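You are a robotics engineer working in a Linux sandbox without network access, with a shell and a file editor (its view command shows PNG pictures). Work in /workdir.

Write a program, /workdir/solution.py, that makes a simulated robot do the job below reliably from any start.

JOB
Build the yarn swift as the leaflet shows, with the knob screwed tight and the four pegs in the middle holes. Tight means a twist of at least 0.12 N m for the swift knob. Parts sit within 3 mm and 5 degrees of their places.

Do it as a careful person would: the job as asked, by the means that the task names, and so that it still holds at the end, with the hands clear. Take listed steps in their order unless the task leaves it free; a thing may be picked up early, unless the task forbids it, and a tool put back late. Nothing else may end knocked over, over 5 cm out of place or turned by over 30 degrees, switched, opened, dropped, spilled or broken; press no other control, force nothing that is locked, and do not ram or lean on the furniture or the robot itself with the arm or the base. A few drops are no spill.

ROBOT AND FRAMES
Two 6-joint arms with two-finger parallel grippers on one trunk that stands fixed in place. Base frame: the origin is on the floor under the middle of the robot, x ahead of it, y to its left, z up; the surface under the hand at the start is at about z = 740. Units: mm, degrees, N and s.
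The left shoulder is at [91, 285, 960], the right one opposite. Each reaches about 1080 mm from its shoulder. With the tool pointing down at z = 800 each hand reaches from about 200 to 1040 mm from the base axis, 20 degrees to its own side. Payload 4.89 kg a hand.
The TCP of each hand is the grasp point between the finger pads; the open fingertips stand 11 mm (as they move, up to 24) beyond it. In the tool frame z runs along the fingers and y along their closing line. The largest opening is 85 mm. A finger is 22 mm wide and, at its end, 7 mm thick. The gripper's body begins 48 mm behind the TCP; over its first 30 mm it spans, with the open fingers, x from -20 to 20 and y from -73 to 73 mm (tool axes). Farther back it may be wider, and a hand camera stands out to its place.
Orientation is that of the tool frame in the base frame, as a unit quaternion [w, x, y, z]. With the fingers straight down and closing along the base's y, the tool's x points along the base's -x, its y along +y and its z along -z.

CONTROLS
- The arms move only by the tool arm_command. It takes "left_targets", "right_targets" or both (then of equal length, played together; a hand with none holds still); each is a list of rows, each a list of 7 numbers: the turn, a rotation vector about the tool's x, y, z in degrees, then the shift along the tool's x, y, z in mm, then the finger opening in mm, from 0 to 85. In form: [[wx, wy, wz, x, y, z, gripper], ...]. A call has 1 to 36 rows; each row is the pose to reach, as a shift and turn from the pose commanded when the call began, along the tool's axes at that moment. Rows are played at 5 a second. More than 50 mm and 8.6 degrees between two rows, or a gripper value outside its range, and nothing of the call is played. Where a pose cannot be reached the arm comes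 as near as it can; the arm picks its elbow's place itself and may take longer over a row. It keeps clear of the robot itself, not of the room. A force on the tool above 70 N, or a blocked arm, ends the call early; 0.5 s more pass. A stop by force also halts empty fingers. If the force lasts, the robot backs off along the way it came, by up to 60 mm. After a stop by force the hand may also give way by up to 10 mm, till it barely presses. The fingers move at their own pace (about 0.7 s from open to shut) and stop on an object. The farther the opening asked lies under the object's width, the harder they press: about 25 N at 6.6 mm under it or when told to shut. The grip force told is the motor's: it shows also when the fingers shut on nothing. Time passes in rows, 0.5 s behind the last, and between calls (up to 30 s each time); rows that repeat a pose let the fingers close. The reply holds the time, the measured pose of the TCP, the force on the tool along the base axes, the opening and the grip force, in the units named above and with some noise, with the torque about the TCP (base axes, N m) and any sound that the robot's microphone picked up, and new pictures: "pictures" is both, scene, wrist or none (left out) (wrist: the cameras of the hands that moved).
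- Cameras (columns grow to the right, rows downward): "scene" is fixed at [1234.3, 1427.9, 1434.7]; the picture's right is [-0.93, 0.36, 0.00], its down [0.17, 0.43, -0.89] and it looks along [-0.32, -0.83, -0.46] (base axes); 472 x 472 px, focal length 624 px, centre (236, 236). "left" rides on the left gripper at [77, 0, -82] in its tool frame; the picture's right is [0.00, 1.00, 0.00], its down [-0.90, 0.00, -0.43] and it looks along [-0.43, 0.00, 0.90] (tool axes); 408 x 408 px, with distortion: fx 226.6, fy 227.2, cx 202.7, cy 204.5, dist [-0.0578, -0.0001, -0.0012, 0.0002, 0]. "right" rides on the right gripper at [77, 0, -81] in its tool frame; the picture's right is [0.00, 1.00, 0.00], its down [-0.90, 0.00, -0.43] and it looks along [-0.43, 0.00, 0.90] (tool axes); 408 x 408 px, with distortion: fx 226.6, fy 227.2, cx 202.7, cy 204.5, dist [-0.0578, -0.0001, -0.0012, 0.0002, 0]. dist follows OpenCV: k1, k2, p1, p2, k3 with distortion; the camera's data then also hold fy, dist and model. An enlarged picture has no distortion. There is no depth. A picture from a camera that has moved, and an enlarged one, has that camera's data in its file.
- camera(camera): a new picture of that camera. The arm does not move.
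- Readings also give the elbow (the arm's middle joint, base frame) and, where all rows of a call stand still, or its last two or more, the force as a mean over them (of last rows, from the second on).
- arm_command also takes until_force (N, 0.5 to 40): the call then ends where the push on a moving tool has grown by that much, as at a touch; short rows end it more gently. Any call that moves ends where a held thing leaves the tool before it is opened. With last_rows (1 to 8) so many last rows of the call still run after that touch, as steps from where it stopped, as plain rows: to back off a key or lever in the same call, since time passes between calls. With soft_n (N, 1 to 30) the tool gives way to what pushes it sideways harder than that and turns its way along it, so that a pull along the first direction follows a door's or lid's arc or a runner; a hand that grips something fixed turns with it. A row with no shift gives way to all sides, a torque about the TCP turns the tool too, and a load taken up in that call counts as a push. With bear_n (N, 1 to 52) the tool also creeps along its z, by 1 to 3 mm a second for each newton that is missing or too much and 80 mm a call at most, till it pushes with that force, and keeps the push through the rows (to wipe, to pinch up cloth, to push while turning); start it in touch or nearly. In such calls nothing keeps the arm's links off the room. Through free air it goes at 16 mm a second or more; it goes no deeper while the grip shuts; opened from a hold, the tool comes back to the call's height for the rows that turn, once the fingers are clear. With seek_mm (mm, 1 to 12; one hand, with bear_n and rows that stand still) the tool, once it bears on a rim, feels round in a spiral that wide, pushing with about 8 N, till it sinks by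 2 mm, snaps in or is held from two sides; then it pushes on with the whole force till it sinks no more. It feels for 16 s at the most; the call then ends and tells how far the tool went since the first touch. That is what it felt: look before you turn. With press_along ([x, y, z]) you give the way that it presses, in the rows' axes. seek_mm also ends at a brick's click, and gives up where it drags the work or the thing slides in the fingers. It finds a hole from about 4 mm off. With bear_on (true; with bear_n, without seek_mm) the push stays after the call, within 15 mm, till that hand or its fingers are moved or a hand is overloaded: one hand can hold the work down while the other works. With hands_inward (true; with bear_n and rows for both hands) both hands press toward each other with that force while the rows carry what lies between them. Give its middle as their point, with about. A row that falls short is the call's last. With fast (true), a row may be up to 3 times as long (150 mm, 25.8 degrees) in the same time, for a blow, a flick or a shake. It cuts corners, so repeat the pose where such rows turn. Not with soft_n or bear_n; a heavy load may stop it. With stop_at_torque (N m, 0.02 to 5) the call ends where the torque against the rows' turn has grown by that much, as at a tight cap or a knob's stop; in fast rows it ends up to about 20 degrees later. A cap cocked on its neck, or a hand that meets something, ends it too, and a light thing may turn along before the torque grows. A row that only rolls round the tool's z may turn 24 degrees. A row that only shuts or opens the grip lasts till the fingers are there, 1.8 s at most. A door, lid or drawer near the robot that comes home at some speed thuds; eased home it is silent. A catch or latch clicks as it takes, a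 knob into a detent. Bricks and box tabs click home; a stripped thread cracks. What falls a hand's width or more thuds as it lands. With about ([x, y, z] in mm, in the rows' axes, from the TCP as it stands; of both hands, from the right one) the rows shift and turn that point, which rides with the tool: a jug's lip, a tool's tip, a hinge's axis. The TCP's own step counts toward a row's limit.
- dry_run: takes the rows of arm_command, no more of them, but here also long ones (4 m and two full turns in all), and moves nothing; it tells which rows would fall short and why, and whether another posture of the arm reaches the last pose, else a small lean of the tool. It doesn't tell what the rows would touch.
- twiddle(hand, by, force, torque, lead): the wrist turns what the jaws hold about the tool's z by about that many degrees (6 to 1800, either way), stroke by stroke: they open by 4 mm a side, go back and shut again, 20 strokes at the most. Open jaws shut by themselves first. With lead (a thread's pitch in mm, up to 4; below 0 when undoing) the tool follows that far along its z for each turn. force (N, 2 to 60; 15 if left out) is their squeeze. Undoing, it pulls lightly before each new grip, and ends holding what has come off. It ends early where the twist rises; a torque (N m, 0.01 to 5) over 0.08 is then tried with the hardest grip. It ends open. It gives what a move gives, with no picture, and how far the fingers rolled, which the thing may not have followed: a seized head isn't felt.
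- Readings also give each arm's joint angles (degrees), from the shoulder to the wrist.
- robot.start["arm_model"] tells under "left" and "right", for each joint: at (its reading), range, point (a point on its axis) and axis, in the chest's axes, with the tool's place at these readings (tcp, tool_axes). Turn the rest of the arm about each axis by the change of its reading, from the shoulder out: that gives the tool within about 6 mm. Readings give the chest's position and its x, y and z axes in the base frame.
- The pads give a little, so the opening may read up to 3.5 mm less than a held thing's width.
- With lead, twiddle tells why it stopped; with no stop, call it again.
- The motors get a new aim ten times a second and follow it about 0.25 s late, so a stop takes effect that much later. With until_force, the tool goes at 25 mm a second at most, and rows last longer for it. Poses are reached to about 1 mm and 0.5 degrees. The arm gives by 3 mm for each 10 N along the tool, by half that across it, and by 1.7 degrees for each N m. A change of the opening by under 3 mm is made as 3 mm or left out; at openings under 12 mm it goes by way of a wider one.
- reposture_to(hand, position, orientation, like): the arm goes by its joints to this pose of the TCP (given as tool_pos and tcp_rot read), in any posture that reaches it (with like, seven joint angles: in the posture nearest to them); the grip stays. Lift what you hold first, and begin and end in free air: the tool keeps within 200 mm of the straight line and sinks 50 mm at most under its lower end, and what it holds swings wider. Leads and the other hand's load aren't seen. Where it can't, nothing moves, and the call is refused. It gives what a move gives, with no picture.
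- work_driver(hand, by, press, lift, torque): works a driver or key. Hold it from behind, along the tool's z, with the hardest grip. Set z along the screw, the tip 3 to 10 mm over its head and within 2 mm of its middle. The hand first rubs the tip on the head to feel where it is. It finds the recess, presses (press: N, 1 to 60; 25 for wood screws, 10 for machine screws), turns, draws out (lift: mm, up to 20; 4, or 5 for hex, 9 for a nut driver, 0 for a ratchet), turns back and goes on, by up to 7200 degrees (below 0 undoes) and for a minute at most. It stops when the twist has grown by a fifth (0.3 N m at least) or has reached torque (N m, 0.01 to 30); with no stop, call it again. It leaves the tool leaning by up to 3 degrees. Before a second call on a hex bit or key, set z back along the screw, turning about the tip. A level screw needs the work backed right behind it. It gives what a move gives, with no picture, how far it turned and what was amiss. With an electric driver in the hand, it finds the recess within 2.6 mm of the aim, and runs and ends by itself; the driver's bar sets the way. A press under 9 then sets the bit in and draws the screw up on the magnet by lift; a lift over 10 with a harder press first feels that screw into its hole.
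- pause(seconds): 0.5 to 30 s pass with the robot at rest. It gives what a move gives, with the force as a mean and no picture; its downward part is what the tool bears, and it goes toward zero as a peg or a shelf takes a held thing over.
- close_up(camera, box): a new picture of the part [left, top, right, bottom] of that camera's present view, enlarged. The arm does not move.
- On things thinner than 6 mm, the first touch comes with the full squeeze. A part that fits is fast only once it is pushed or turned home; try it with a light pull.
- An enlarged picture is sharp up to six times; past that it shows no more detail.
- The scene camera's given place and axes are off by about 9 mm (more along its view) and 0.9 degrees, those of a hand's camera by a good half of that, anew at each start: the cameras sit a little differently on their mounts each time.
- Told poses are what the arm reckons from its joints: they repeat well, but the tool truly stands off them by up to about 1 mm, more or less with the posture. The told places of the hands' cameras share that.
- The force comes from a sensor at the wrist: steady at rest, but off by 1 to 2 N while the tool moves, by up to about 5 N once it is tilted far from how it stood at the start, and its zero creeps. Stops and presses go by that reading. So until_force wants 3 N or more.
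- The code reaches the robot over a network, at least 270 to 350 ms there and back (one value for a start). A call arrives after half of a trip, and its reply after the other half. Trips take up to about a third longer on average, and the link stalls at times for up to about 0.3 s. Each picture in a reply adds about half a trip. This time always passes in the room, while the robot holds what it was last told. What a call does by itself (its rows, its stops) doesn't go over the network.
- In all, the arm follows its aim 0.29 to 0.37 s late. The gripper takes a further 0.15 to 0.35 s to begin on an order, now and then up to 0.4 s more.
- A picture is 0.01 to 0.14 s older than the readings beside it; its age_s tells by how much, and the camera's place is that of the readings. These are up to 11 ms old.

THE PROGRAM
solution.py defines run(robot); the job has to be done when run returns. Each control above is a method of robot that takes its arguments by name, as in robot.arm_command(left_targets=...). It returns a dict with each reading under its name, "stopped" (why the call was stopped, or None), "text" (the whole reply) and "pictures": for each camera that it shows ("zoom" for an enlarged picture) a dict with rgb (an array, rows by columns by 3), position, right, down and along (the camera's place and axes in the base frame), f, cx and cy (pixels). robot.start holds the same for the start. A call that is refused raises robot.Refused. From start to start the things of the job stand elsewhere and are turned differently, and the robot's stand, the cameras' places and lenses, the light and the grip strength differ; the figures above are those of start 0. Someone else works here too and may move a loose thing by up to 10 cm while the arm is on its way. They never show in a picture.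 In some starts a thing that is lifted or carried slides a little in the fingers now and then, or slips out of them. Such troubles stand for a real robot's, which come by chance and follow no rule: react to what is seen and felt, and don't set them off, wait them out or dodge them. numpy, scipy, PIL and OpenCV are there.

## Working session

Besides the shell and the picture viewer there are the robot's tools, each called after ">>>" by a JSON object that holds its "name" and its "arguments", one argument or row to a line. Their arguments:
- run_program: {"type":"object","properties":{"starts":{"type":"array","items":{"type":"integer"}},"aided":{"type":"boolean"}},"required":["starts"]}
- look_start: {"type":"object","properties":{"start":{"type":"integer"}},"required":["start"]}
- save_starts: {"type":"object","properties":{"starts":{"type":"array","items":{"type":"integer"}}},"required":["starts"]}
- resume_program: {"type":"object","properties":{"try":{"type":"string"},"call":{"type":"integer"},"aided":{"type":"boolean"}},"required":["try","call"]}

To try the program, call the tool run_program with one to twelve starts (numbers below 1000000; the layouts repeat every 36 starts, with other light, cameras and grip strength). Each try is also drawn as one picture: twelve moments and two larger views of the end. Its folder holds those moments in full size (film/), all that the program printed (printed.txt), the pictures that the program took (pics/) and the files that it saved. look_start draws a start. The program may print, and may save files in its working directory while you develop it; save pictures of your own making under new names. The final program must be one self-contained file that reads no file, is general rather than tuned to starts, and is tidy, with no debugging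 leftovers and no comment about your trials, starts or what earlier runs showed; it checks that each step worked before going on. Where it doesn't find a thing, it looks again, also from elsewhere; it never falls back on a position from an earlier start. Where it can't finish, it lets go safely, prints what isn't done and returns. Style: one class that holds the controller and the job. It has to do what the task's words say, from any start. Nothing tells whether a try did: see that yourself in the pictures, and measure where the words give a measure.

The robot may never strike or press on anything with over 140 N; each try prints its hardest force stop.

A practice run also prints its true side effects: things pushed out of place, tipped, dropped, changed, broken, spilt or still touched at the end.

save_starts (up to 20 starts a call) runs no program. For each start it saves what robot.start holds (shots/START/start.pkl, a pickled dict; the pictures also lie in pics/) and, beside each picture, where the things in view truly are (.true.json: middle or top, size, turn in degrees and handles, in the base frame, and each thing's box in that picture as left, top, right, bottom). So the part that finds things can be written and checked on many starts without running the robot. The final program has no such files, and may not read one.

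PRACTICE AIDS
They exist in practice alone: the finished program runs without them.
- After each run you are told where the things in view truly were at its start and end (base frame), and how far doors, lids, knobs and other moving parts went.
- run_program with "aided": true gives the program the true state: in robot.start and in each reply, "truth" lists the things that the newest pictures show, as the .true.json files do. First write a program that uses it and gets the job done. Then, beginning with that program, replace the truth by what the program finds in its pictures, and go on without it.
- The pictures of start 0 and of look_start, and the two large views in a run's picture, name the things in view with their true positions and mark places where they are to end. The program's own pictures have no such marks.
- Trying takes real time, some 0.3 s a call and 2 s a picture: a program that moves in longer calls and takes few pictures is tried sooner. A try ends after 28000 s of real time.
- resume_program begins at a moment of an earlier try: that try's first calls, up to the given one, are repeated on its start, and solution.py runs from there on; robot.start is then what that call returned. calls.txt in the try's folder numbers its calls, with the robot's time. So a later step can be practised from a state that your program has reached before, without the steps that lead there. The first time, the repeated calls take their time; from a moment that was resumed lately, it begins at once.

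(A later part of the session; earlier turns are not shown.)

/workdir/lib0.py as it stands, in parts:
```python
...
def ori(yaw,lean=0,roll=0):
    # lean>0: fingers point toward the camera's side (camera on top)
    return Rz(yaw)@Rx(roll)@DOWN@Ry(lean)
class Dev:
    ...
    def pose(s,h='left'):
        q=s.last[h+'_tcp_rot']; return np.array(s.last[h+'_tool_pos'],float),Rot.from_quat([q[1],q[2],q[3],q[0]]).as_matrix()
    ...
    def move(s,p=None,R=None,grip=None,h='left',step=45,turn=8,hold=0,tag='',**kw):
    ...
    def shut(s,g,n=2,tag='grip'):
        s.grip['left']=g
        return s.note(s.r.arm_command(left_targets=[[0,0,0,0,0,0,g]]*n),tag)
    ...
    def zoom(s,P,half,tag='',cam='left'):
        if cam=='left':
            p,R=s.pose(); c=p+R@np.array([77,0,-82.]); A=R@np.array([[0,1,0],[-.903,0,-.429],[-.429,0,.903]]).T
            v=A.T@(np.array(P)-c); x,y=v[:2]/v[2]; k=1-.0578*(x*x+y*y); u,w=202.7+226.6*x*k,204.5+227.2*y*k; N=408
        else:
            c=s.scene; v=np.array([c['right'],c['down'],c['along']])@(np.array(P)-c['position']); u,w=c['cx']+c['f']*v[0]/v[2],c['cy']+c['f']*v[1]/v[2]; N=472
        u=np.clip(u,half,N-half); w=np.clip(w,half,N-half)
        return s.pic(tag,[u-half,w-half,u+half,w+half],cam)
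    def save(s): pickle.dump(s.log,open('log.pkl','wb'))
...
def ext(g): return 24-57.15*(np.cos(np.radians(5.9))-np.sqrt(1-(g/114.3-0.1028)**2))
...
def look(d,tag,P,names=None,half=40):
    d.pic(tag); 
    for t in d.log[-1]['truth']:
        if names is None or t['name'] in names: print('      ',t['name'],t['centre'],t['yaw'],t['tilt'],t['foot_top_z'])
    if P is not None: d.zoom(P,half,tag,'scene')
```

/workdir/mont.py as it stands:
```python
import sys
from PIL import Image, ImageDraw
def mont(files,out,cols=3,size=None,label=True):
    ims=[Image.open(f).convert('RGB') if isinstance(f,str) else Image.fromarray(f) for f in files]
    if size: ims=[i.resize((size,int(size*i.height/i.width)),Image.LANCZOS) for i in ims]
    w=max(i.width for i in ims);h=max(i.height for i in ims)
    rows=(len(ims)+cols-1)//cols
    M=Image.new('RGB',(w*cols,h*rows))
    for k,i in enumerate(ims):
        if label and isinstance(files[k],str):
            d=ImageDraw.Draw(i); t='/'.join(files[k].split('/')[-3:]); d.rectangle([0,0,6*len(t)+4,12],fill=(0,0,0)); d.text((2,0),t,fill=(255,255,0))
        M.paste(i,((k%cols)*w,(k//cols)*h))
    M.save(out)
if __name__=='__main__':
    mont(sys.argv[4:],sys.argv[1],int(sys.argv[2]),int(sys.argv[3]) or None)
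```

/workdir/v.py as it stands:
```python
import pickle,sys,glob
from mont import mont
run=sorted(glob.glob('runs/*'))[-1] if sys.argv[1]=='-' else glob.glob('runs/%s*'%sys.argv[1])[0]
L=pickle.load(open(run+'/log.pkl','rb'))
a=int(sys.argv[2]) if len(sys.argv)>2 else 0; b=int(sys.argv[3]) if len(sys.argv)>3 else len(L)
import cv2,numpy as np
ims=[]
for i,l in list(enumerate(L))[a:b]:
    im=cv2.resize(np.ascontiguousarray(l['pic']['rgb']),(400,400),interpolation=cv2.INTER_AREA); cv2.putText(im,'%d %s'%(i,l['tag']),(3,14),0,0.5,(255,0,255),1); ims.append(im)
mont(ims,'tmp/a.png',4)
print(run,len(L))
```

>>> {"name": "run_program", "arguments": {
  "starts": [0],
  "aided": true
}}

```text
start 0: the program ran to its end; ended at 49 s after 35 calls; force stops 0; side effects: swift arm0 is still touched; picture: runs/004_start0/film.png
truly, at the start (base frame, mm): swift base middle [832.0, 268.0, 780.0], turned -156.0 degrees; nylon bush middle [548.0, 175.0, 767.0], turned -131.0 degrees; swift arm middle [1105.0, 527.0, 758.0], turned -60.0 degrees; swift arm middle [1047.0, 493.0, 758.0], turned -60.0 degrees; brass collar middle [505.0, 125.0, 764.0], turned -131.0 degrees; swift peg middle [606.0, 135.0, 810.0], turned -131.0 degrees; swift peg middle [610.0, 70.0, 810.0], turned -131.0 degrees; swift peg middle [546.0, 65.0, 810.0], turned -131.0 degrees; swift peg middle [550.0, 1.0, 810.0], turned -131.0 degrees; swift knob middle [466.0, 79.0, 771.0], turned -131.0 degrees; swift peg board middle [550.0, 92.0, 750.0], turned -131.0 degrees
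truly, at the end (base frame, mm): swift base middle [832.0, 268.0, 780.0], turned -156.0 degrees; nylon bush middle [832.0, 268.0, 779.0], turned -131.0 degrees; swift arm middle [993.0, 465.0, 788.0], turned -54.0 degrees; swift arm middle [1011.0, 473.0, 757.0], turned -80.0 degrees; swift peg middle [606.0, 135.0, 810.0], turned -131.0 degrees; swift peg middle [610.0, 70.0, 810.0], turned -131.0 degrees; swift peg middle [546.0, 65.0, 810.0], turned -131.0 degrees; swift peg middle [550.0, 1.0, 810.0], turned -131.0 degrees; swift arm board middle [1075.0, 510.0, 744.0], turned -150.0 degrees
40.0 21.2 stop None
       nylon bush [547.0, 176.0, 861.0] -131.0 1 [854.0, 868.0]
 t 14.2 p [681.6, 297.8, 879.0] F [-0.1, -0.1, -0.4] T [0.02, -0.01, 0.0] gap 40.0 21.7 stop None
 t 16.6 p [831.8, 267.5, 851.6] F [0.2, -0.8, -0.5] T [0.09, 0.04, 0.0] gap 40.0 21.6 stop None
       nylon bush [831.0, 268.0, 833.0] -131.0 0 [826.0, 840.0]
down t 21.2 p [832.7, 267.9, 797.6] F [-0.4, -0.2, -0.2] T [0.02, -0.06, 0.0] gap 40.0 21.5 stop stopped in row 14 (left hand): the force on the tool changed by as much as was asked; the commanded pose now lies on the row's line, as far along as the tool got
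      ["stopped in row 14 (left hand): the force on the tool changed by as much as was asked; the commanded pose now lies on the row's line, as far along as the tool got"]
       swift base [832.0, 268.0, 780.0] -156.0 0 [740.0, 821.0]
       nylon bush [832.0, 268.0, 779.0] -131.0 0 [772.0, 786.0]
grip t 23.9 p [831.9, 268.4, 797.6] F [-0.6, 0.0, -0.4] T [-0.02, -0.08, -0.02] gap 58.0 0.0 stop None
 t 25.6 p [832.5, 268.2, 900.1] F [0.3, -0.3, -0.5] T [0.04, 0.03, -0.02] gap 58.0 0.1 stop None
       swift base [832.0, 268.0, 780.0] -156.0 0 [740.0, 821.0]
       nylon bush [832.0, 268.0, 779.0] -131.0 0 [772.0, 786.0]
[ 0.46927878 -0.30641204 -0.82818421]
 t 29.3 p [898.5, 633.8, 918.3] F [0.4, -0.3, 0.1] T [0.05, 0.07, 0.01] gap 50.0 0.2 stop None
 t 32.8 p [995.9, 679.8, 822.9] F [-2.1, 0.0, -0.8] T [-0.04, -0.29, 0.06] gap 50.0 0.1 stop None
       swift arm [1105.0, 527.0, 758.0] -60.0 0 [749.0, 767.0]
       swift arm [1047.0, 493.0, 758.0] -60.0 180 [749.0, 767.0]
 t 37.1 p [1019.2, 663.9, 782.4] F [-2.0, 0.4, -0.8] T [-0.08, -0.27, 0.03] gap 50.0 0.0 stop None
       swift arm [1105.0, 527.0, 758.0] -60.0 0 [749.0, 767.0]
       swift arm [1047.0, 493.0, 758.0] -60.0 180 [749.0, 767.0]
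grip t 39.9 p [1019.2, 663.9, 782.7] F [-1.6, 0.7, -0.2] T [-0.13, -0.27, 0.06] gap 33.6 24.7 stop None
       swift arm [1106.0, 527.0, 758.0] -60.0 1 [749.0, 767.0]
       swift arm [1047.0, 493.0, 758.0] -60.0 180 [749.0, 767.0]
 t 43.6 p [1009.4, 659.5, 826.3] F [-2.7, 0.5, -1.2] T [-0.1, -0.34, 0.02] gap 32.8 25.4 stop None
       swift arm [1100.0, 527.0, 781.0] -58.0 8 [748.0, 814.0]
       swift arm [1047.0, 493.0, 758.0] -60.0 180 [749.0, 767.0]
 t 47.5 p [899.0, 593.9, 841.7] F [-1.5, 0.3, -1.0] T [-0.06, -0.2, 0.09] gap 32.4 24.5 stop None
       swift arm [993.0, 465.0, 788.0] -54.0 11 [748.0, 828.0]
       swift arm [1011.0, 473.0, 757.0] -80.0 175 [740.0, 774.0]
```

```bash
cd /workdir; python3 v.py -; cat $(ls -d runs/* | tail -1)/printed.txt
```

```text
runs/004_start0 19
 t 2.6 p [605.5, 407.3, 996.5] F [-0.2, 0.2, -0.1] T [-0.04, 0.0, -0.03] gap 85.2 0.0 stop None
 t 4.9 p [547.8, 174.9, 929.8] F [-0.6, -0.1, -0.1] T [0.01, -0.07, 0.01] gap 58.4 0.1 stop None
 t 7.0 p [548.8, 174.5, 785.5] F [0.1, -1.3, 0.7] T [0.17, 0.01, 0.01] gap 58.4 0.1 stop None
       nylon bush [548.0, 175.0, 767.0] -131.0 0 [760.0, 774.0]
grip t 9.9 p [548.7, 174.5, 785.7] F [0.0, -1.2, 0.8] T [0.17, 0.0, 0.0] gap 40.0 21.8 stop None
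 t 11.8 p [547.5, 175.8, 880.2] F [-0.4, -0.3, -0.4] T [0.04, -0.07, -0.04] gap 40.0 21.2 stop None
       nylon bush [547.0, 176.0, 861.0] -131.0 1 [854.0, 868.0]
 t 14.2 p [681.6, 297.8, 879.0] F [-0.1, -0.1, -0.4] T [0.02, -0.01, 0.0] gap 40.0 21.7 stop None
 t 16.6 p [831.8, 267.5, 851.6] F [0.2, -0.8, -0.5] T [0.09, 0.04, 0.0] gap 40.0 21.6 stop None
       nylon bush [831.0, 268.0, 833.0] -131.0 0 [826.0, 840.0]
down t 21.2 p [832.7, 267.9, 797.6] F [-0.4, -0.2, -0.2] T [0.02, -0.06, 0.0] gap 40.0 21.5 stop stopped in row 14 (left hand): the force on the tool changed by as much as was asked; the commanded pose now lies on the row's line, as far along as the tool got
      ["stopped in row 14 (left hand): the force on the tool changed by as much as was asked; the commanded pose now lies on the row's line, as far along as the tool got"]
       swift base [832.0, 268.0, 780.0] -156.0 0 [740.0, 821.0]
       nylon bush [832.0, 268.0, 779.0] -131.0 0 [772.0, 786.0]
grip t 23.9 p [831.9, 268.4, 797.6] F [-0.6, 0.0, -0.4] T [-0.02, -0.08, -0.02] gap 58.0 0.0 stop None
 t 25.6 p [832.5, 268.2, 900.1] F [0.3, -0.3, -0.5] T [0.04, 0.03, -0.02] gap 58.0 0.1 stop None
       swift base [832.0, 268.0, 780.0] -156.0 0 [740.0, 821.0]
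       nylon bush [832.0, 268.0, 779.0] -131.0 0 [772.0, 786.0]
[ 0.46927878 -0.30641204 -0.82818421]
 t 29.3 p [898.5, 633.8, 918.3] F [0.4, -0.3, 0.1] T [0.05, 0.07, 0.01] gap 50.0 0.2 stop None
 t 32.8 p [995.9, 679.8, 822.9] F [-2.1, 0.0, -0.8] T [-0.04, -0.29, 0.06] gap 50.0 0.1 stop None
       swift arm [1105.0, 527.0, 758.0] -60.0 0 [749.0, 767.0]
       swift arm [1047.0, 493.0, 758.0] -60.0 180 [749.0, 767.0]
 t 37.1 p [1019.2, 663.9, 782.4] F [-2.0, 0.4, -0.8] T [-0.08, -0.27, 0.03] gap 50.0 0.0 stop None
       swift arm [1105.0, 527.0, 758.0] -60.0 0 [749.0, 767.0]
       swift arm [1047.0, 493.0, 758.0] -60.0 180 [749.0, 767.0]
grip t 39.9 p [1019.2, 663.9, 782.7] F [-1.6, 0.7, -0.2] T [-0.13, -0.27, 0.06] gap 33.6 24.7 stop None
       swift arm [1106.0, 527.0, 758.0] -60.0 1 [749.0, 767.0]
       swift arm [1047.0, 493.0, 758.0] -60.0 180 [749.0, 767.0]
 t 43.6 p [1009.4, 659.5, 826.3] F [-2.7, 0.5, -1.2] T [-0.1, -0.34, 0.02] gap 32.8 25.4 stop None
       swift arm [1100.0, 527.0, 781.0] -58.0 8 [748.0, 814.0]
       swift arm [1047.0, 493.0, 758.0] -60.0 180 [749.0, 767.0]
 t 47.5 p [899.0, 593.9, 841.7] F [-1.5, 0.3, -1.0] T [-0.06, -0.2, 0.09] gap 32.4 24.5 stop None
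       swift arm [993.0, 465.0, 788.0] -54.0 11 [748.0, 828.0]
       swift arm [1011.0, 473.0, 757.0] -80.0 175 [740.0, 774.0]
```

View /workdir/tmp/a.png

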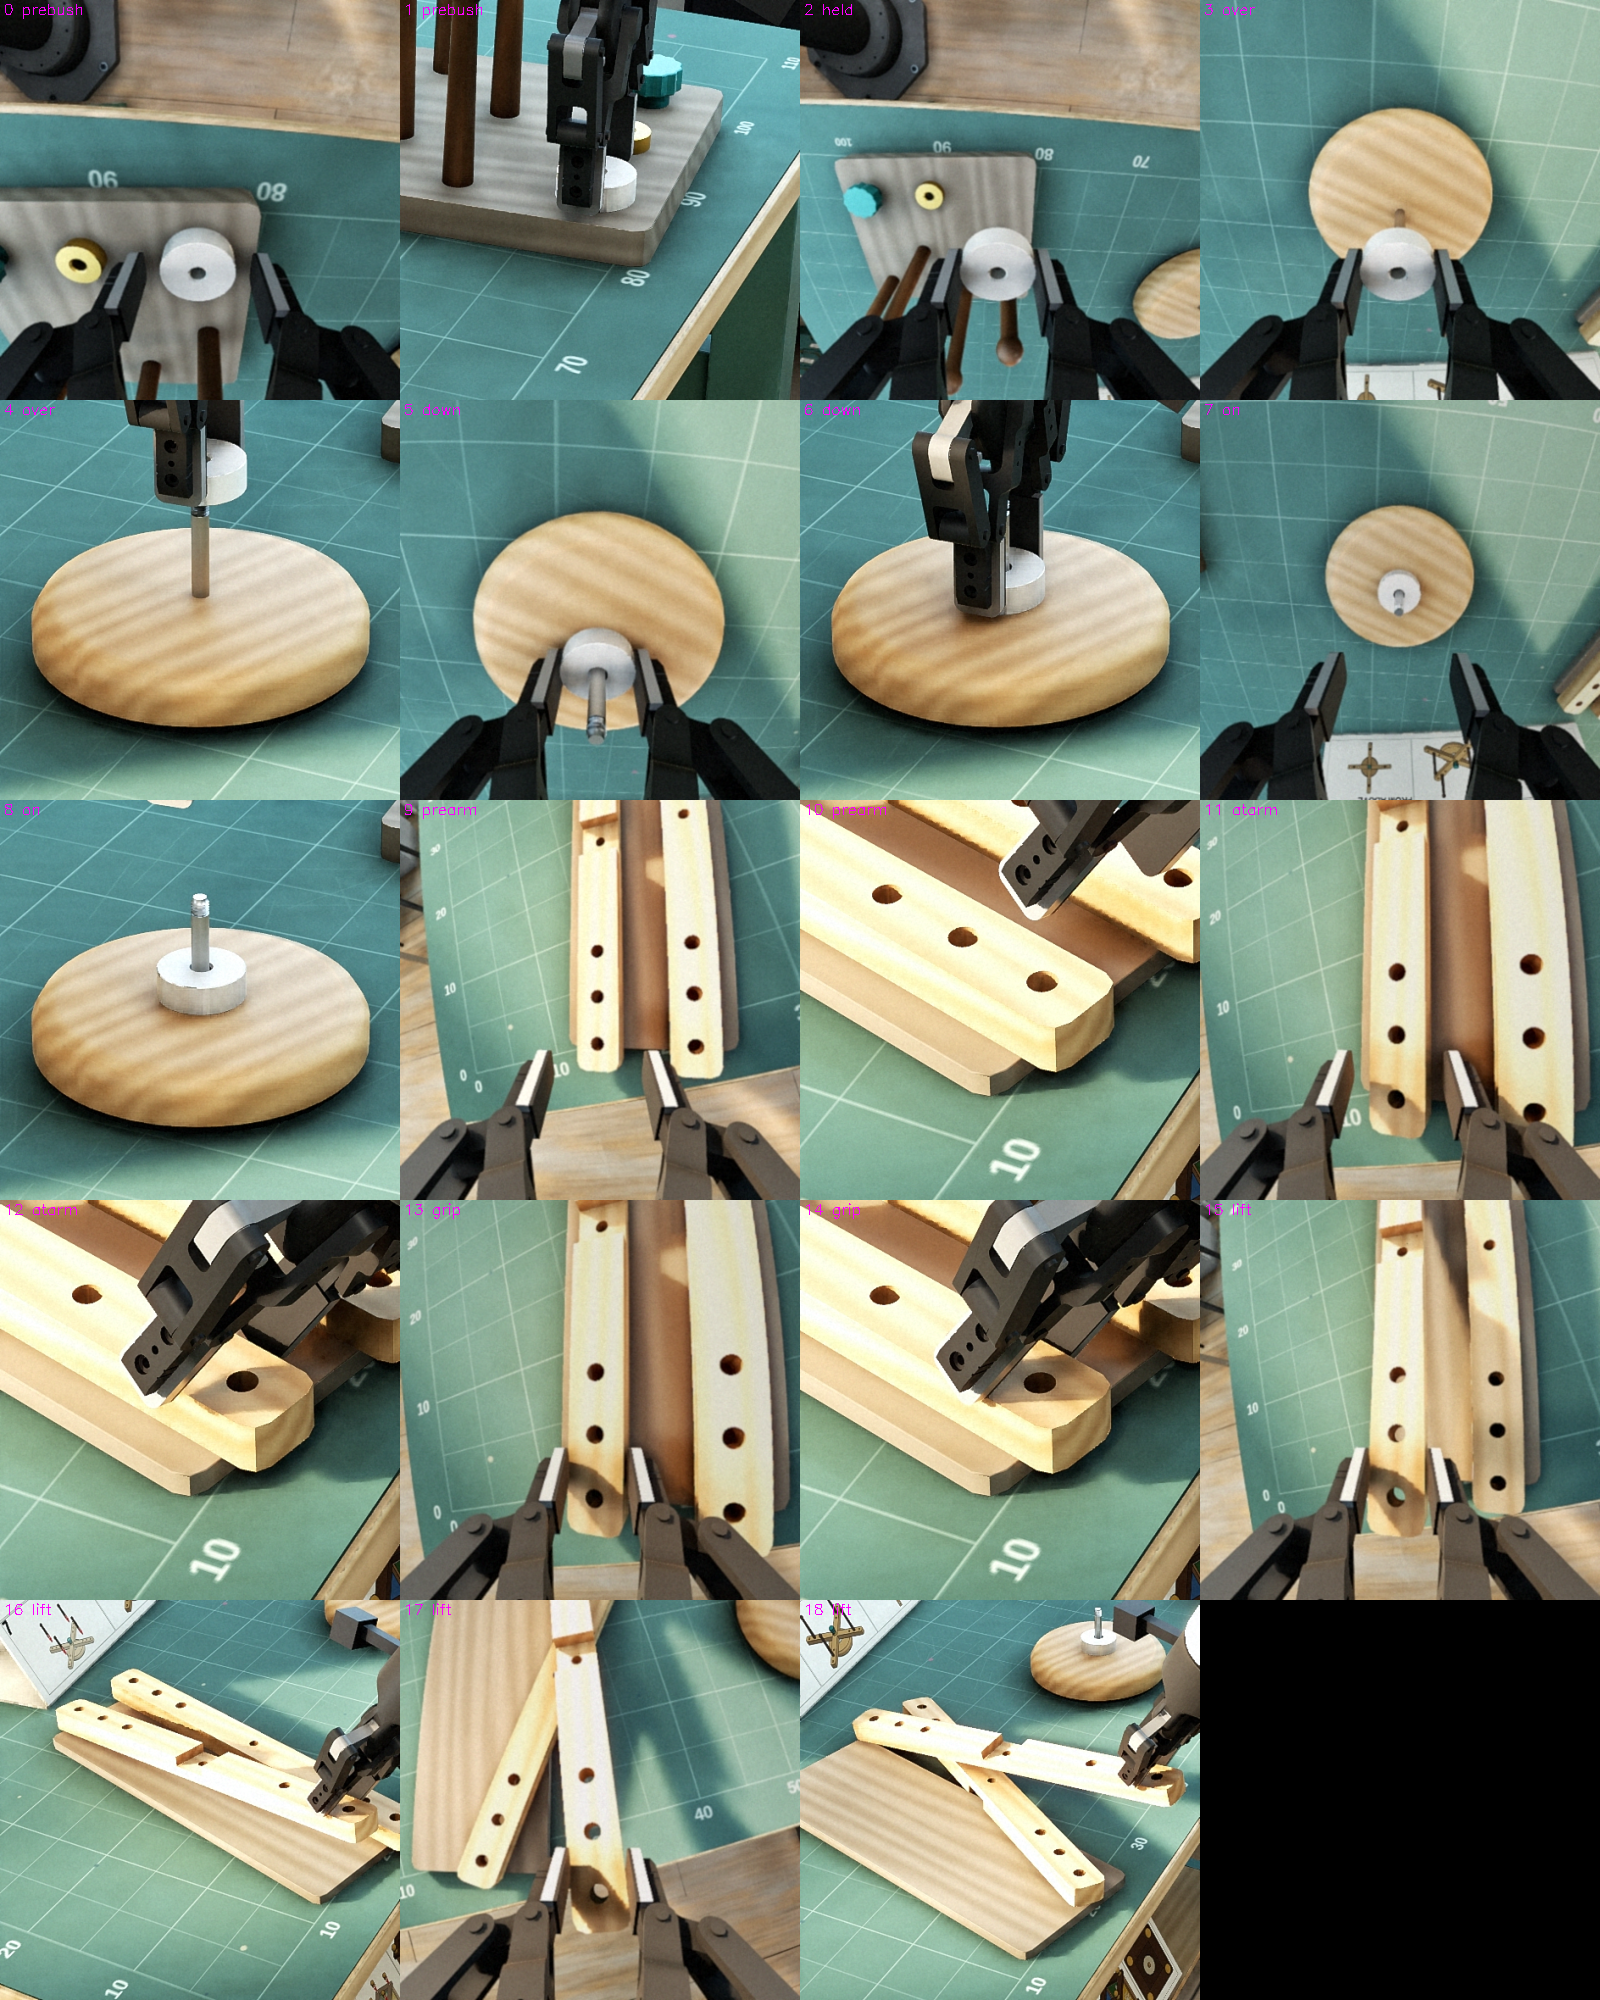

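```bash
cd /workdir; cat runs/004_start0/calls.txt | cut -c1-150 | head -30; cat > exp.py <<'EOF'
def armgrasp(c,yaw,off,lean,roll,z0,clear=1.5,g=46):
    y=np.radians(yaw); dd=np.array([np.cos(y),np.sin(y),0])
    R=ori(yaw+180,lean,-roll)
    low=max(-(R@np.array([x,yy,ext(gg)]))[2] for x in (-11,11) for gg in (g,32) for yy in (-gg/2-7,gg/2+7))
    zt=z0+clear+low
    t=R[:,2]; mid=np.array([c[0],c[1],z0+9])-off*dd
    return mid+t*(zt-mid[2])/t[2],R
def run(robot):
    d=Dev(robot); d.scene=dict(position=np.array([1234.3,1427.9,1434.7]),right=[-0.9311,0.3647,0.0],down=[0.1668,0.4259,-0.8892],along=[-0.3243,-0.828,-0.4574],f=624.3,cx=236,cy=236)
    A=['swift arm','swift arm board','swift base']
    try:
        c=np.array([1047,493,758.]); dd=np.array([.5,-.866,0]); n=np.array([.866,.5,0])
        P,R=armgrasp(c,-60,70,30,3,749); t=R[:,2]
        d.move([880,480,920],ori(40),46); d.move(P-50*t,R,46,hold=1); look(d,'prearm',None,A)
        d.move(P,R,step=10,hold=2,until_force=8)
        d.shut(20); look(d,'grip',P,A)
        d.move(P+[0,0,30],R,step=10,hold=4); look(d,'lift',c,A,100)
        c2=c-150*n-30*dd
        P2,R2=armgrasp(c2,-60,70,30,3,740)
        d.move(P2+[0,0,39],R2,step=25,hold=4); look(d,'carried',c2,A,100)
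        d.move(P2+[0,0,-3],R2,step=5,until_force=4,tag='put'); d.shut(46); d.move(P2-70*t,R2,hold=1); look(d,'staged',c2,A,100)
        c=np.array([1105,527,758.])
        P,R=armgrasp(c,-60,150,30,16,749); t=R[:,2]
        d.move(P-60*t,R,46,hold=1); d.move(P,R,step=10,hold=2,until_force=8)
        d.shut(20); look(d,'grip2',P,A)
        d.move(P-68*n-70*dd+[0,0,1],R,step=12,hold=2); look(d,'dragged',c,A,100)
        d.shut(46); d.move(P-68*n-70*dd-70*t,R,hold=1); look(d,'free',c,A,100)
    finally: d.save()
EOF
cat lib0.py exp.py > solution.py
```

```text
1 2.6 s arm_command
2 4.9 s arm_command
3 7.0 s arm_command
4 7.4 s camera
5 7.8 s close_up
6 9.9 s arm_command
7 11.8 s arm_command
8 12.1 s camera
9 14.2 s arm_command
10 16.6 s arm_command
11 16.9 s camera
12 17.4 s close_up
13 21.2 s arm_command
14 21.5 s camera
15 22.0 s close_up
16 23.9 s arm_command
17 25.6 s arm_command
18 25.9 s camera
19 26.4 s close_up
20 29.3 s arm_command
21 32.8 s arm_command
22 33.1 s camera
23 33.6 s close_up
24 37.1 s arm_command
25 37.4 s camera
26 37.9 s close_up
27 39.9 s arm_command
28 40.3 s camera
29 40.7 s close_up
30 43.6 s arm_command
```

>>> {"name": "resume_program", "arguments": {
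  "try": "004_start0",
  "call": 17,
  "aided": true
}}

```text
start 0: the program ran to its end; ended at 71 s after 30 calls; force stops 0; side effects: none; picture: runs/005_start0/film.png
truly, at the start (base frame, mm): swift base middle [832.0, 268.0, 780.0], turned -156.0 degrees; nylon bush middle [548.0, 175.0, 767.0], turned -131.0 degrees; swift arm middle [1105.0, 527.0, 758.0], turned -60.0 degrees; swift arm middle [1047.0, 493.0, 758.0], turned -60.0 degrees; brass collar middle [505.0, 125.0, 764.0], turned -131.0 degrees; swift peg middle [606.0, 135.0, 810.0], turned -131.0 degrees; swift peg middle [610.0, 70.0, 810.0], turned -131.0 degrees; swift peg middle [546.0, 65.0, 810.0], turned -131.0 degrees; swift peg middle [550.0, 1.0, 810.0], turned -131.0 degrees; swift knob middle [466.0, 79.0, 771.0], turned -131.0 degrees; swift peg board middle [550.0, 92.0, 750.0], turned -131.0 degrees
truly, at the end (base frame, mm): 
] -60.0 180 [749.0, 767.0]
       swift arm board [1076.0, 510.0, 744.0] -150.0 0 [740.0, 749.0]
 t 36.0 p [1005.4, 562.8, 778.1] F [-1.3, 0.7, 0.1] T [-0.09, -0.15, 0.05] gap 46.0 0.1 stop None
grip t 37.7 p [1005.5, 563.1, 778.7] F [-0.8, 0.7, 2.8] T [-0.15, -0.13, 0.05] gap 32.0 24.4 stop None
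       swift base [832.0, 268.0, 780.0] -156.0 0 [740.0, 821.0]
       swift arm [1105.0, 527.0, 758.0] -60.0 0 [749.0, 767.0]
       swift arm [1047.0, 493.0, 758.0] -60.0 179 [749.0, 768.0]
       swift arm board [1076.0, 510.0, 744.0] -150.0 0 [740.0, 749.0]
 t 41.0 p [1005.0, 562.9, 806.3] F [-1.6, 1.0, -1.4] T [-0.04, -0.15, 0.02] gap 32.0 24.9 stop None
       swift base [832.0, 268.0, 780.0] -156.0 0 [740.0, 821.0]
       swift arm [1105.0, 527.0, 758.0] -60.0 0 [749.0, 767.0]
       swift arm [1046.0, 493.0, 786.0] -60.0 178 [776.0, 797.0]
       swift arm board [1076.0, 510.0, 744.0] -150.0 0 [740.0, 749.0]
 t 45.1 p [861.4, 513.8, 807.8] F [-1.5, 0.2, -1.0] T [0.09, -0.13, 0.08] gap 32.0 24.8 stop None
       swift base [832.0, 268.0, 780.0] -156.0 0 [740.0, 821.0]
       swift arm [1105.0, 527.0, 758.0] -60.0 0 [749.0, 767.0]
       swift arm [902.0, 444.0, 788.0] -60.0 178 [777.0, 798.0]
       swift arm board [1076.0, 510.0, 744.0] -150.0 0 [740.0, 749.0]
put t 49.0 p [860.9, 514.1, 769.8] F [-1.8, 0.9, 0.4] T [-0.02, -0.17, 0.04] gap 32.0 25.0 stop stopped in row 9 (left hand): the force on the tool changed by as much as was asked; the commanded pose now lies on the row's line, as far along as the tool got
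      ["stopped in row 9 (left hand): the force on the tool changed by as much as was asked; the commanded pose now lies on the row's line, as far along as the tool got"]
grip t 50.7 p [860.9, 514.1, 769.8] F [-1.9, 1.1, 0.6] T [-0.1, -0.23, 0.04] gap 46.4 0.1 stop None
 t 52.3 p [840.0, 541.7, 828.8] F [-1.6, 0.3, 0.0] T [-0.04, -0.2, 0.05] gap 46.4 0.0 stop None
 t 55.3 p [988.0, 685.8, 832.0] F [-2.2, 1.5, 0.4] T [-0.18, -0.25, -0.03] gap 46.4 0.0 stop None
 t 59.1 p [1017.1, 666.2, 782.3] F [-2.0, 0.7, 0.0] T [-0.1, -0.22, 0.03] gap 46.4 0.0 stop None
grip t 61.2 p [1017.0, 666.3, 782.7] F [-1.6, 0.7, 1.4] T [-0.12, -0.19, 0.07] gap 33.6 25.1 stop None
 t 65.3 p [922.9, 691.7, 783.3] F [-0.8, 0.4, 2.8] T [-0.19, -0.28, 0.07] gap 33.2 24.5 stop None
grip t 68.0 p [923.0, 691.7, 782.2] F [-2.0, 0.1, -0.5] T [-0.06, -0.26, 0.05] gap 46.4 0.1 stop None
 t 69.6 p [891.4, 714.8, 841.3] F [-1.7, 0.4, -0.4] T [-0.12, -0.22, 0.0] gap 46.4 0.0 stop None
```

```bash
cd /workdir; python3 v.py -; cat $(ls -d runs/* | tail -1)/calls.txt | tail -3
```

```text
runs/005_start0 15
45 69.6 s arm_command
46 69.9 s camera
47 70.5 s close_up
```

View /workdir/tmp/a.png

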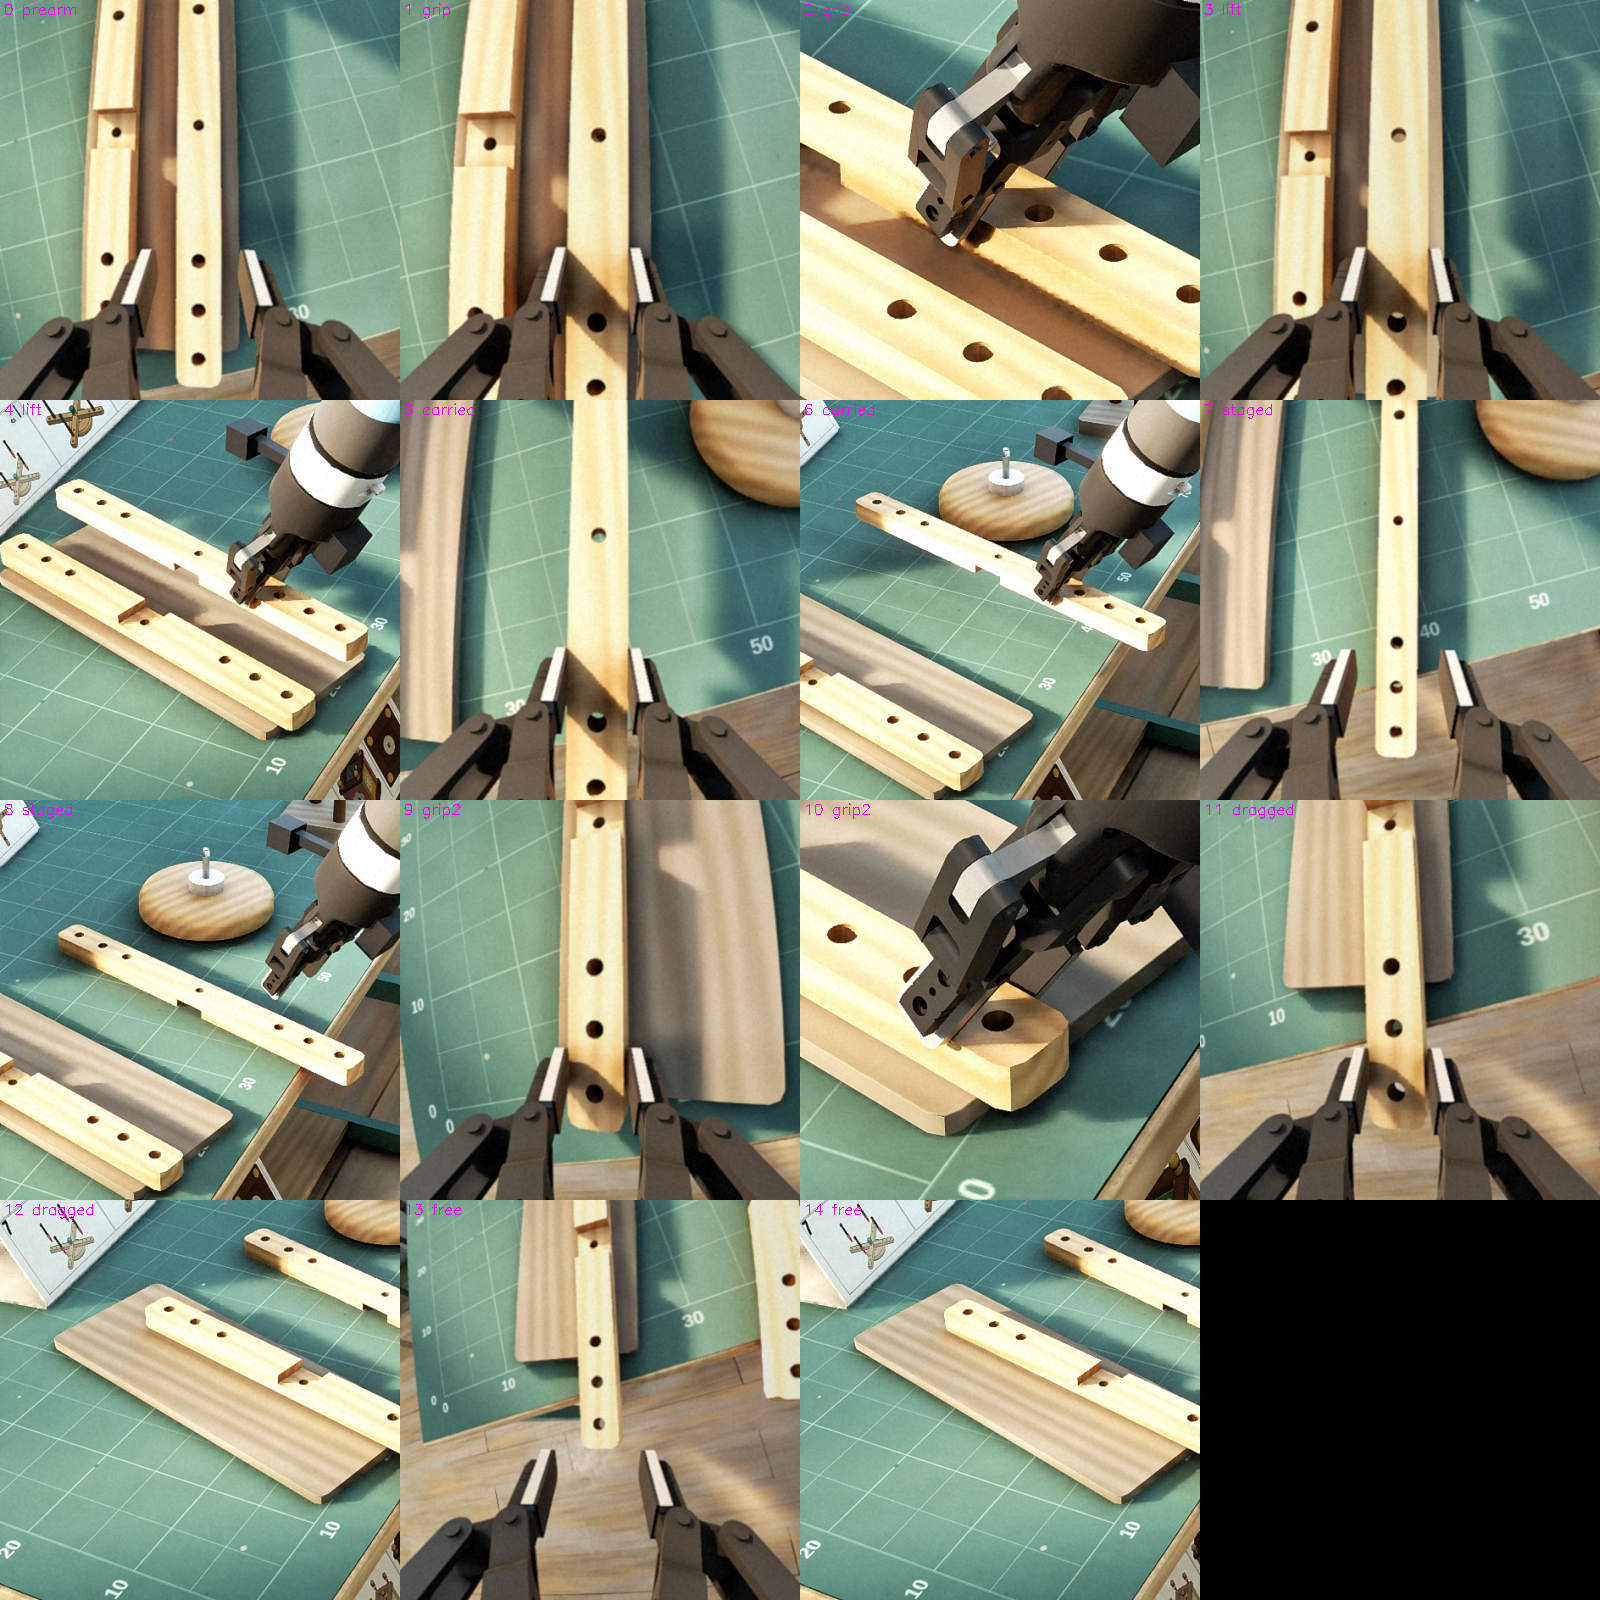

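```bash
cd /workdir; cat >> lib0.py <<'EOF'
def armgrasp(c,yaw,off,lean,roll,z0,clear=1.5,g=46):
    y=np.radians(yaw); dd=np.array([np.cos(y),np.sin(y),0])
    R=ori(yaw+180,lean,-roll)
    low=max(-(R@np.array([x,yy,ext(gg)]))[2] for x in (-11,11) for gg in (g,32) for yy in (-gg/2-7,gg/2+7))
    zt=z0+clear+low
    t=R[:,2]; mid=np.array([c[0],c[1],z0+9])-off*dd
    return mid+t*(zt-mid[2])/t[2],R
SC0=dict(position=np.array([1234.3,1427.9,1434.7]),right=[-0.9311,0.3647,0.0],down=[0.1668,0.4259,-0.8892],along=[-0.3243,-0.828,-0.4574],f=624.3,cx=236,cy=236)
def tru(d,name,tilt=None):
    T=d.r.camera(camera='scene')['truth']
    return [t for t in T if t['name']==name and (tilt is None or abs(t['tilt']-tilt)<45)][0]
EOF
cat > exp.py <<'EOF'
def run(robot):
    d=Dev(robot); d.scene=SC0
    A=['swift arm','swift base']; base=np.array([832,268,800.])
    try:
        a=tru(d,'swift arm',0); print(a); c=np.array(a['centre'])
        P,R=armgrasp(c,a['yaw'],45,30,0,749,2.5); t=R[:,2]
        d.move(P-50*t,R,46,hold=1); d.move(P,R,step=10,hold=2,until_force=8)
        d.shut(20); p0,R0=d.pose(); rel=R0.T@(c-p0); look(d,'grip',P,A)
        d.move(P+[-20,0,50],R,step=20); d.move(P+[-100,-50,90],R,step=40,hold=1); d.zoom(d.pose()[0],70,'hand','scene')
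        R=ori(180-25,30); 
        d.move(np.array([832,268,836])-R@rel,R,step=30,hold=4); look(d,'over',base,A); d.zoom([832,268,836],34,'hole')
        d.move(np.array([832,268,785])-R@rel,R,step=4,until_force=4,tag='down'); look(d,'down',base,A)
        d.shut(46); p,_=d.pose(); d.move(p-80*R[:,2],R,hold=1); look(d,'on',base,A)
        a=tru(d,'swift arm',180); print(a); c=np.array(a['centre'])
        P,R=armgrasp(c,a['yaw'],40,0,0,740,2.5); t=R[:,2]
        d.move(P-110*t,R,46,hold=1); d.move(P-30*t,R,46); d.move(P,R,step=10,hold=2,until_force=8)
        d.shut(20); p0,R0=d.pose(); rel=R0.T@(c-p0); look(d,'grip',None,A)
        d.move(P+[0,0,95],R,step=30); a1=tru(d,'swift arm',0); print(a1)
        R=ori(a1['yaw']+90,0)
        d.move(np.array([832,268,836])-R@rel,R,step=30,hold=4); look(d,'over',base,A); d.zoom([832,268,836],34,'hole')
        d.move(np.array([832,268,785])-R@rel,R,step=4,until_force=4,tag='down'); look(d,'down',base,A)
        d.shut(46); p,_=d.pose(); d.move(p-80*R[:,2],R,hold=1); look(d,'on',base,A)
    finally: d.save()
EOF
cat lib0.py exp.py > solution.py
```

```text
(no output)
```

>>> {"name": "resume_program", "arguments": {
  "try": "005_start0",
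  "call": 45,
  "aided": true
}}

```text
start 0: the program crashed; ended at 70 s after 1 calls; force stops 0; side effects: none; picture: runs/006_start0/film.png
truly, at the start (base frame, mm): swift base middle [832.0, 268.0, 780.0], turned -156.0 degrees; nylon bush middle [548.0, 175.0, 767.0], turned -131.0 degrees; swift arm middle [1105.0, 527.0, 758.0], turned -60.0 degrees; swift arm middle [1047.0, 493.0, 758.0], turned -60.0 degrees; brass collar middle [505.0, 125.0, 764.0], turned -131.0 degrees; swift peg middle [606.0, 135.0, 810.0], turned -131.0 degrees; swift peg middle [610.0, 70.0, 810.0], turned -131.0 degrees; swift peg middle [546.0, 65.0, 810.0], turned -131.0 degrees; swift peg middle [550.0, 1.0, 810.0], turned -131.0 degrees; swift knob middle [466.0, 79.0, 771.0], turned -131.0 degrees; swift peg board middle [550.0, 92.0, 750.0], turned -131.0 degrees
truly, at the end (base frame, mm): 
Traceback (most recent call last):
  File "solution.py", line 80, in run
    a=tru(d,'swift arm',0); print(a); c=np.array(a['centre'])
  File "solution.py", line 75, in tru
    return [t for t in T if t['name']==name and (tilt is None or abs(t['tilt']-tilt)<45)][0]
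           ~~~~~~~~~~~~~~~~~~~~~~~~~~~~~~~~~~~~~~~~~~~~~~~~~~~~~~~~~~~~~~~~~~~~~~~~~~~~~~^^^
IndexError: list index out of range
```

```bash
cd /workdir; python3 v.py -; head -32 $(ls -d runs/* | tail -1)/printed.txt | cut -c1-200; cat $(ls -d runs/* | tail -1)/calls.txt | tail -3
```

```text
Traceback (most recent call last):
  File "solution.py", line 80, in run
    a=tru(d,'swift arm',0); print(a); c=np.array(a['centre'])
  File "solution.py", line 75, in tru
    return [t for t in T if t['name']==name and (tilt is None or abs(t['tilt']-tilt)<45)][0]
           ~~~~~~~~~~~~~~~~~~~~~~~~~~~~~~~~~~~~~~~~~~~~~~~~~~~~~~~~~~~~~~~~~~~~~~~~~~~~~~^^^
IndexError: list index out of range
44 68.0 s arm_command
45 69.6 s arm_command
46 69.9 s cameraTraceback (most recent call last):
  File "/workdir/v.py", line 10, in <module>
    mont(ims,'tmp/a.png',4)
    ~~~~^^^^^^^^^^^^^^^^^^^
  File "/workdir/mont.py", line 6, in mont
    w=max(i.width for i in ims);h=max(i.height for i in ims)
ValueError: max() iterable argument is empty
```

View /workdir/tmp/a.png

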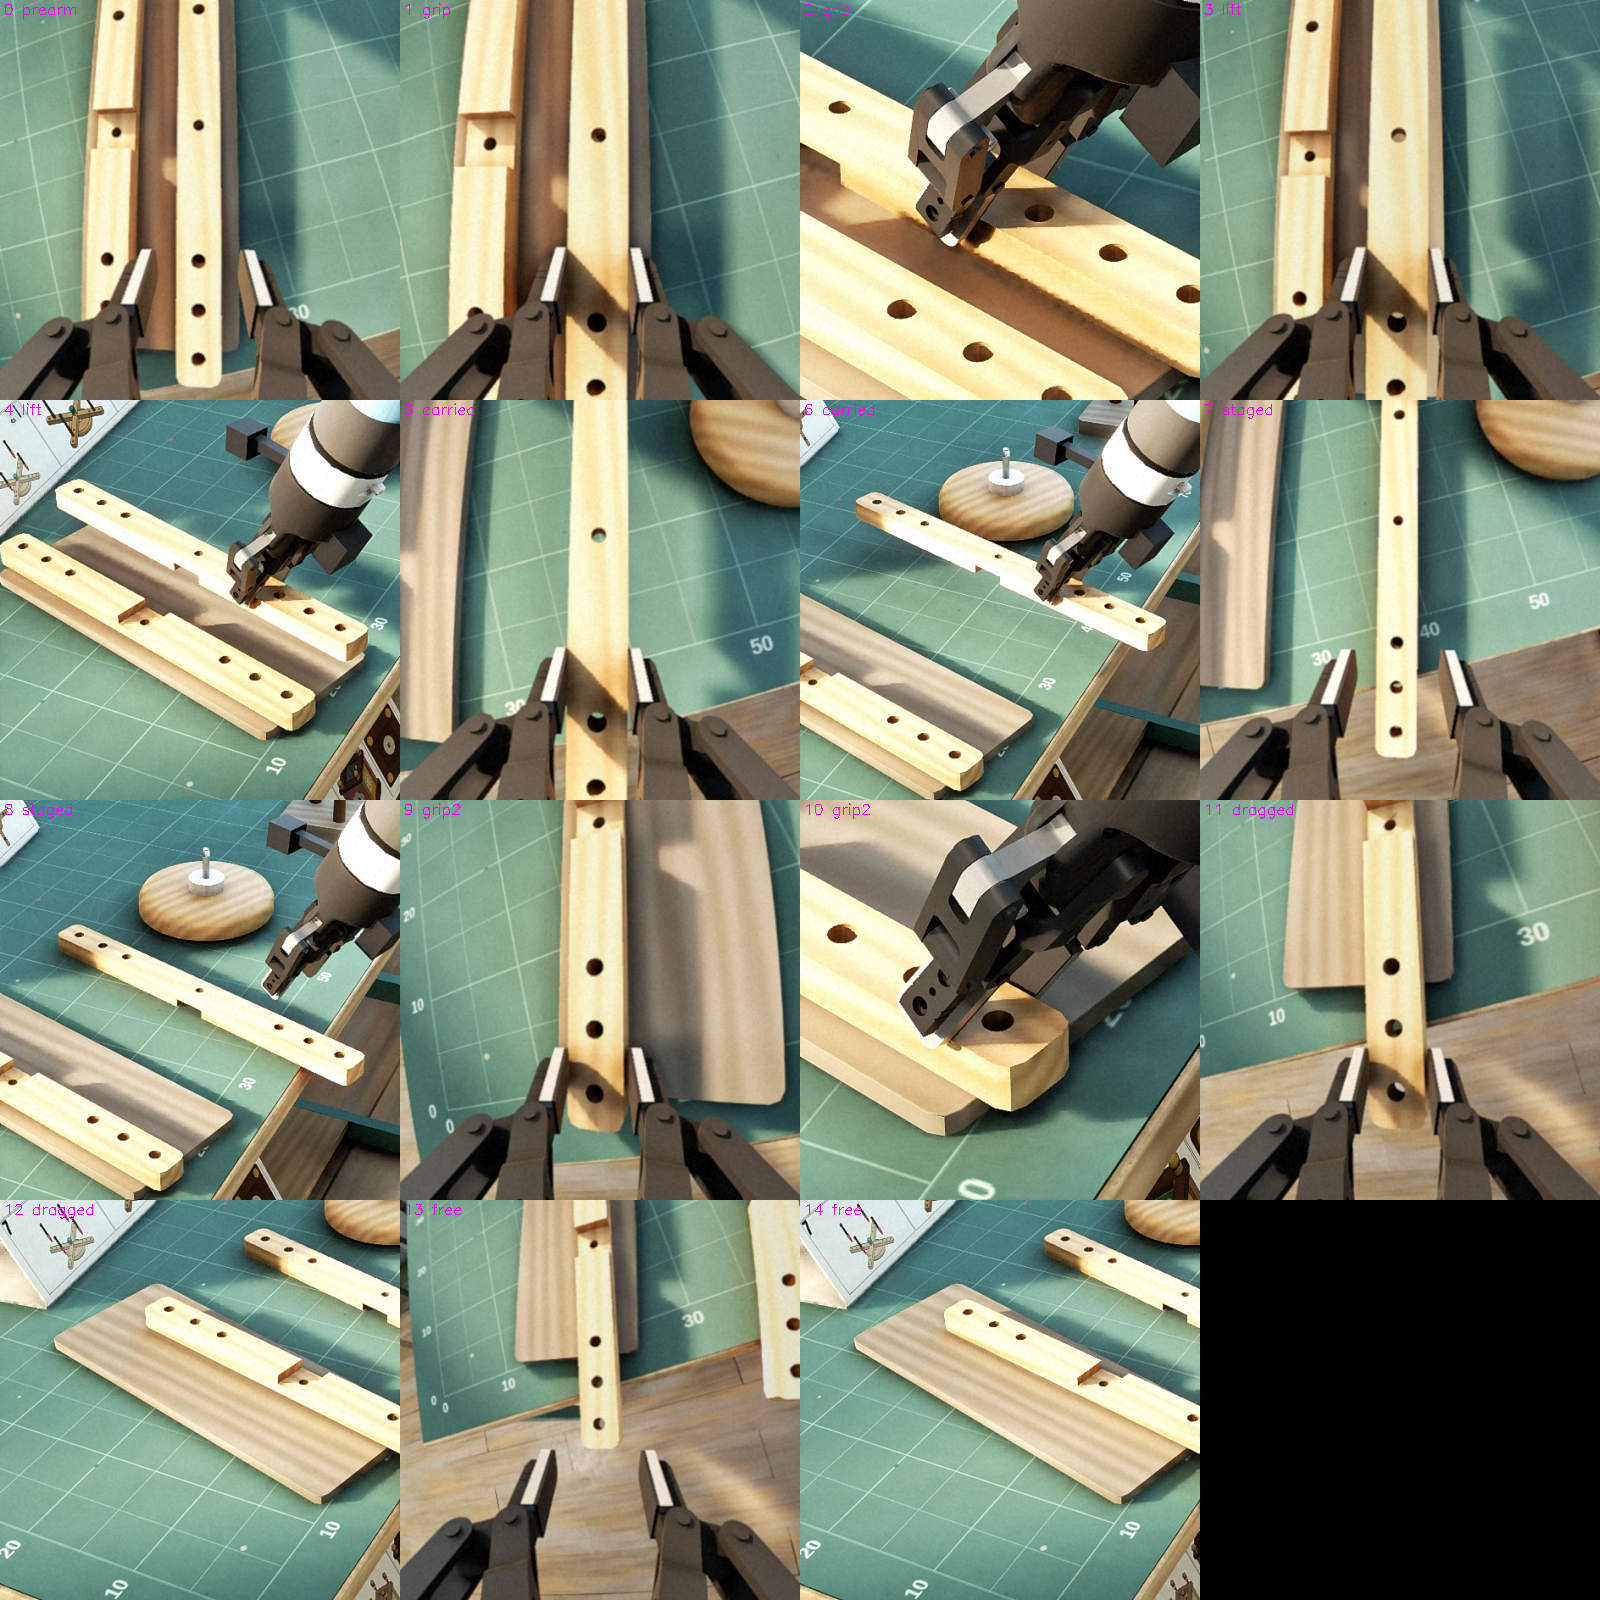

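```bash
cd /workdir; python3 - <<'EOF'
s=open('exp.py').read()
s=s.replace("        a=tru(d,'swift arm',0); print(a); c=","        print(d.r.camera(camera='scene')['truth']); d.move([950,590,860],ori(120,30),hold=1); print([t['name'] for t in d.r.camera(camera='scene')['truth']]); print([t['name'] for t in d.r.camera(camera='left')['truth']])\n        a=tru(d,'swift arm',0); print(a); c=",1)
open('exp.py','w').write(s)
s=open('lib0.py').read()
s=s.replace("T=d.r.camera(camera='scene')['truth']","T=d.r.camera(camera='left')['truth']\n    if not [t for t in T if t['name']==name and (tilt is None or abs(t['tilt']-tilt)<45)]: T=d.r.camera(camera='scene')['truth']")
open('lib0.py','w').write(s)
EOF
cat lib0.py exp.py > solution.py
```

```text
(no output)
```

>>> {"name": "resume_program", "arguments": {
  "try": "005_start0",
  "call": 45,
  "aided": true
}}

```text
start 0: the program crashed; ended at 74 s after 6 calls; force stops 0; side effects: none; picture: runs/007_start0/film.png
truly, at the start (base frame, mm): swift base middle [832.0, 268.0, 780.0], turned -156.0 degrees; nylon bush middle [548.0, 175.0, 767.0], turned -131.0 degrees; swift arm middle [1105.0, 527.0, 758.0], turned -60.0 degrees; swift arm middle [1047.0, 493.0, 758.0], turned -60.0 degrees; brass collar middle [505.0, 125.0, 764.0], turned -131.0 degrees; swift peg middle [606.0, 135.0, 810.0], turned -131.0 degrees; swift peg middle [610.0, 70.0, 810.0], turned -131.0 degrees; swift peg middle [546.0, 65.0, 810.0], turned -131.0 degrees; swift peg middle [550.0, 1.0, 810.0], turned -131.0 degrees; swift knob middle [466.0, 79.0, 771.0], turned -131.0 degrees; swift peg board middle [550.0, 92.0, 750.0], turned -131.0 degrees
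truly, at the end (base frame, mm): 
[]
 t 72.2 p [949.3, 589.7, 859.1] F [-1.9, 1.1, 0.3] T [-0.11, -0.21, 0.06] gap 46.4 0.1 stop None
[]
[]
Traceback (most recent call last):
  File "solution.py", line 82, in run
    a=tru(d,'swift arm',0); print(a); c=np.array(a['centre'])
  File "solution.py", line 76, in tru
    return [t for t in T if t['name']==name and (tilt is None or abs(t['tilt']-tilt)<45)][0]
           ~~~~~~~~~~~~~~~~~~~~~~~~~~~~~~~~~~~~~~~~~~~~~~~~~~~~~~~~~~~~~~~~~~~~~~~~~~~~~~^^^
IndexError: list index out of range
```

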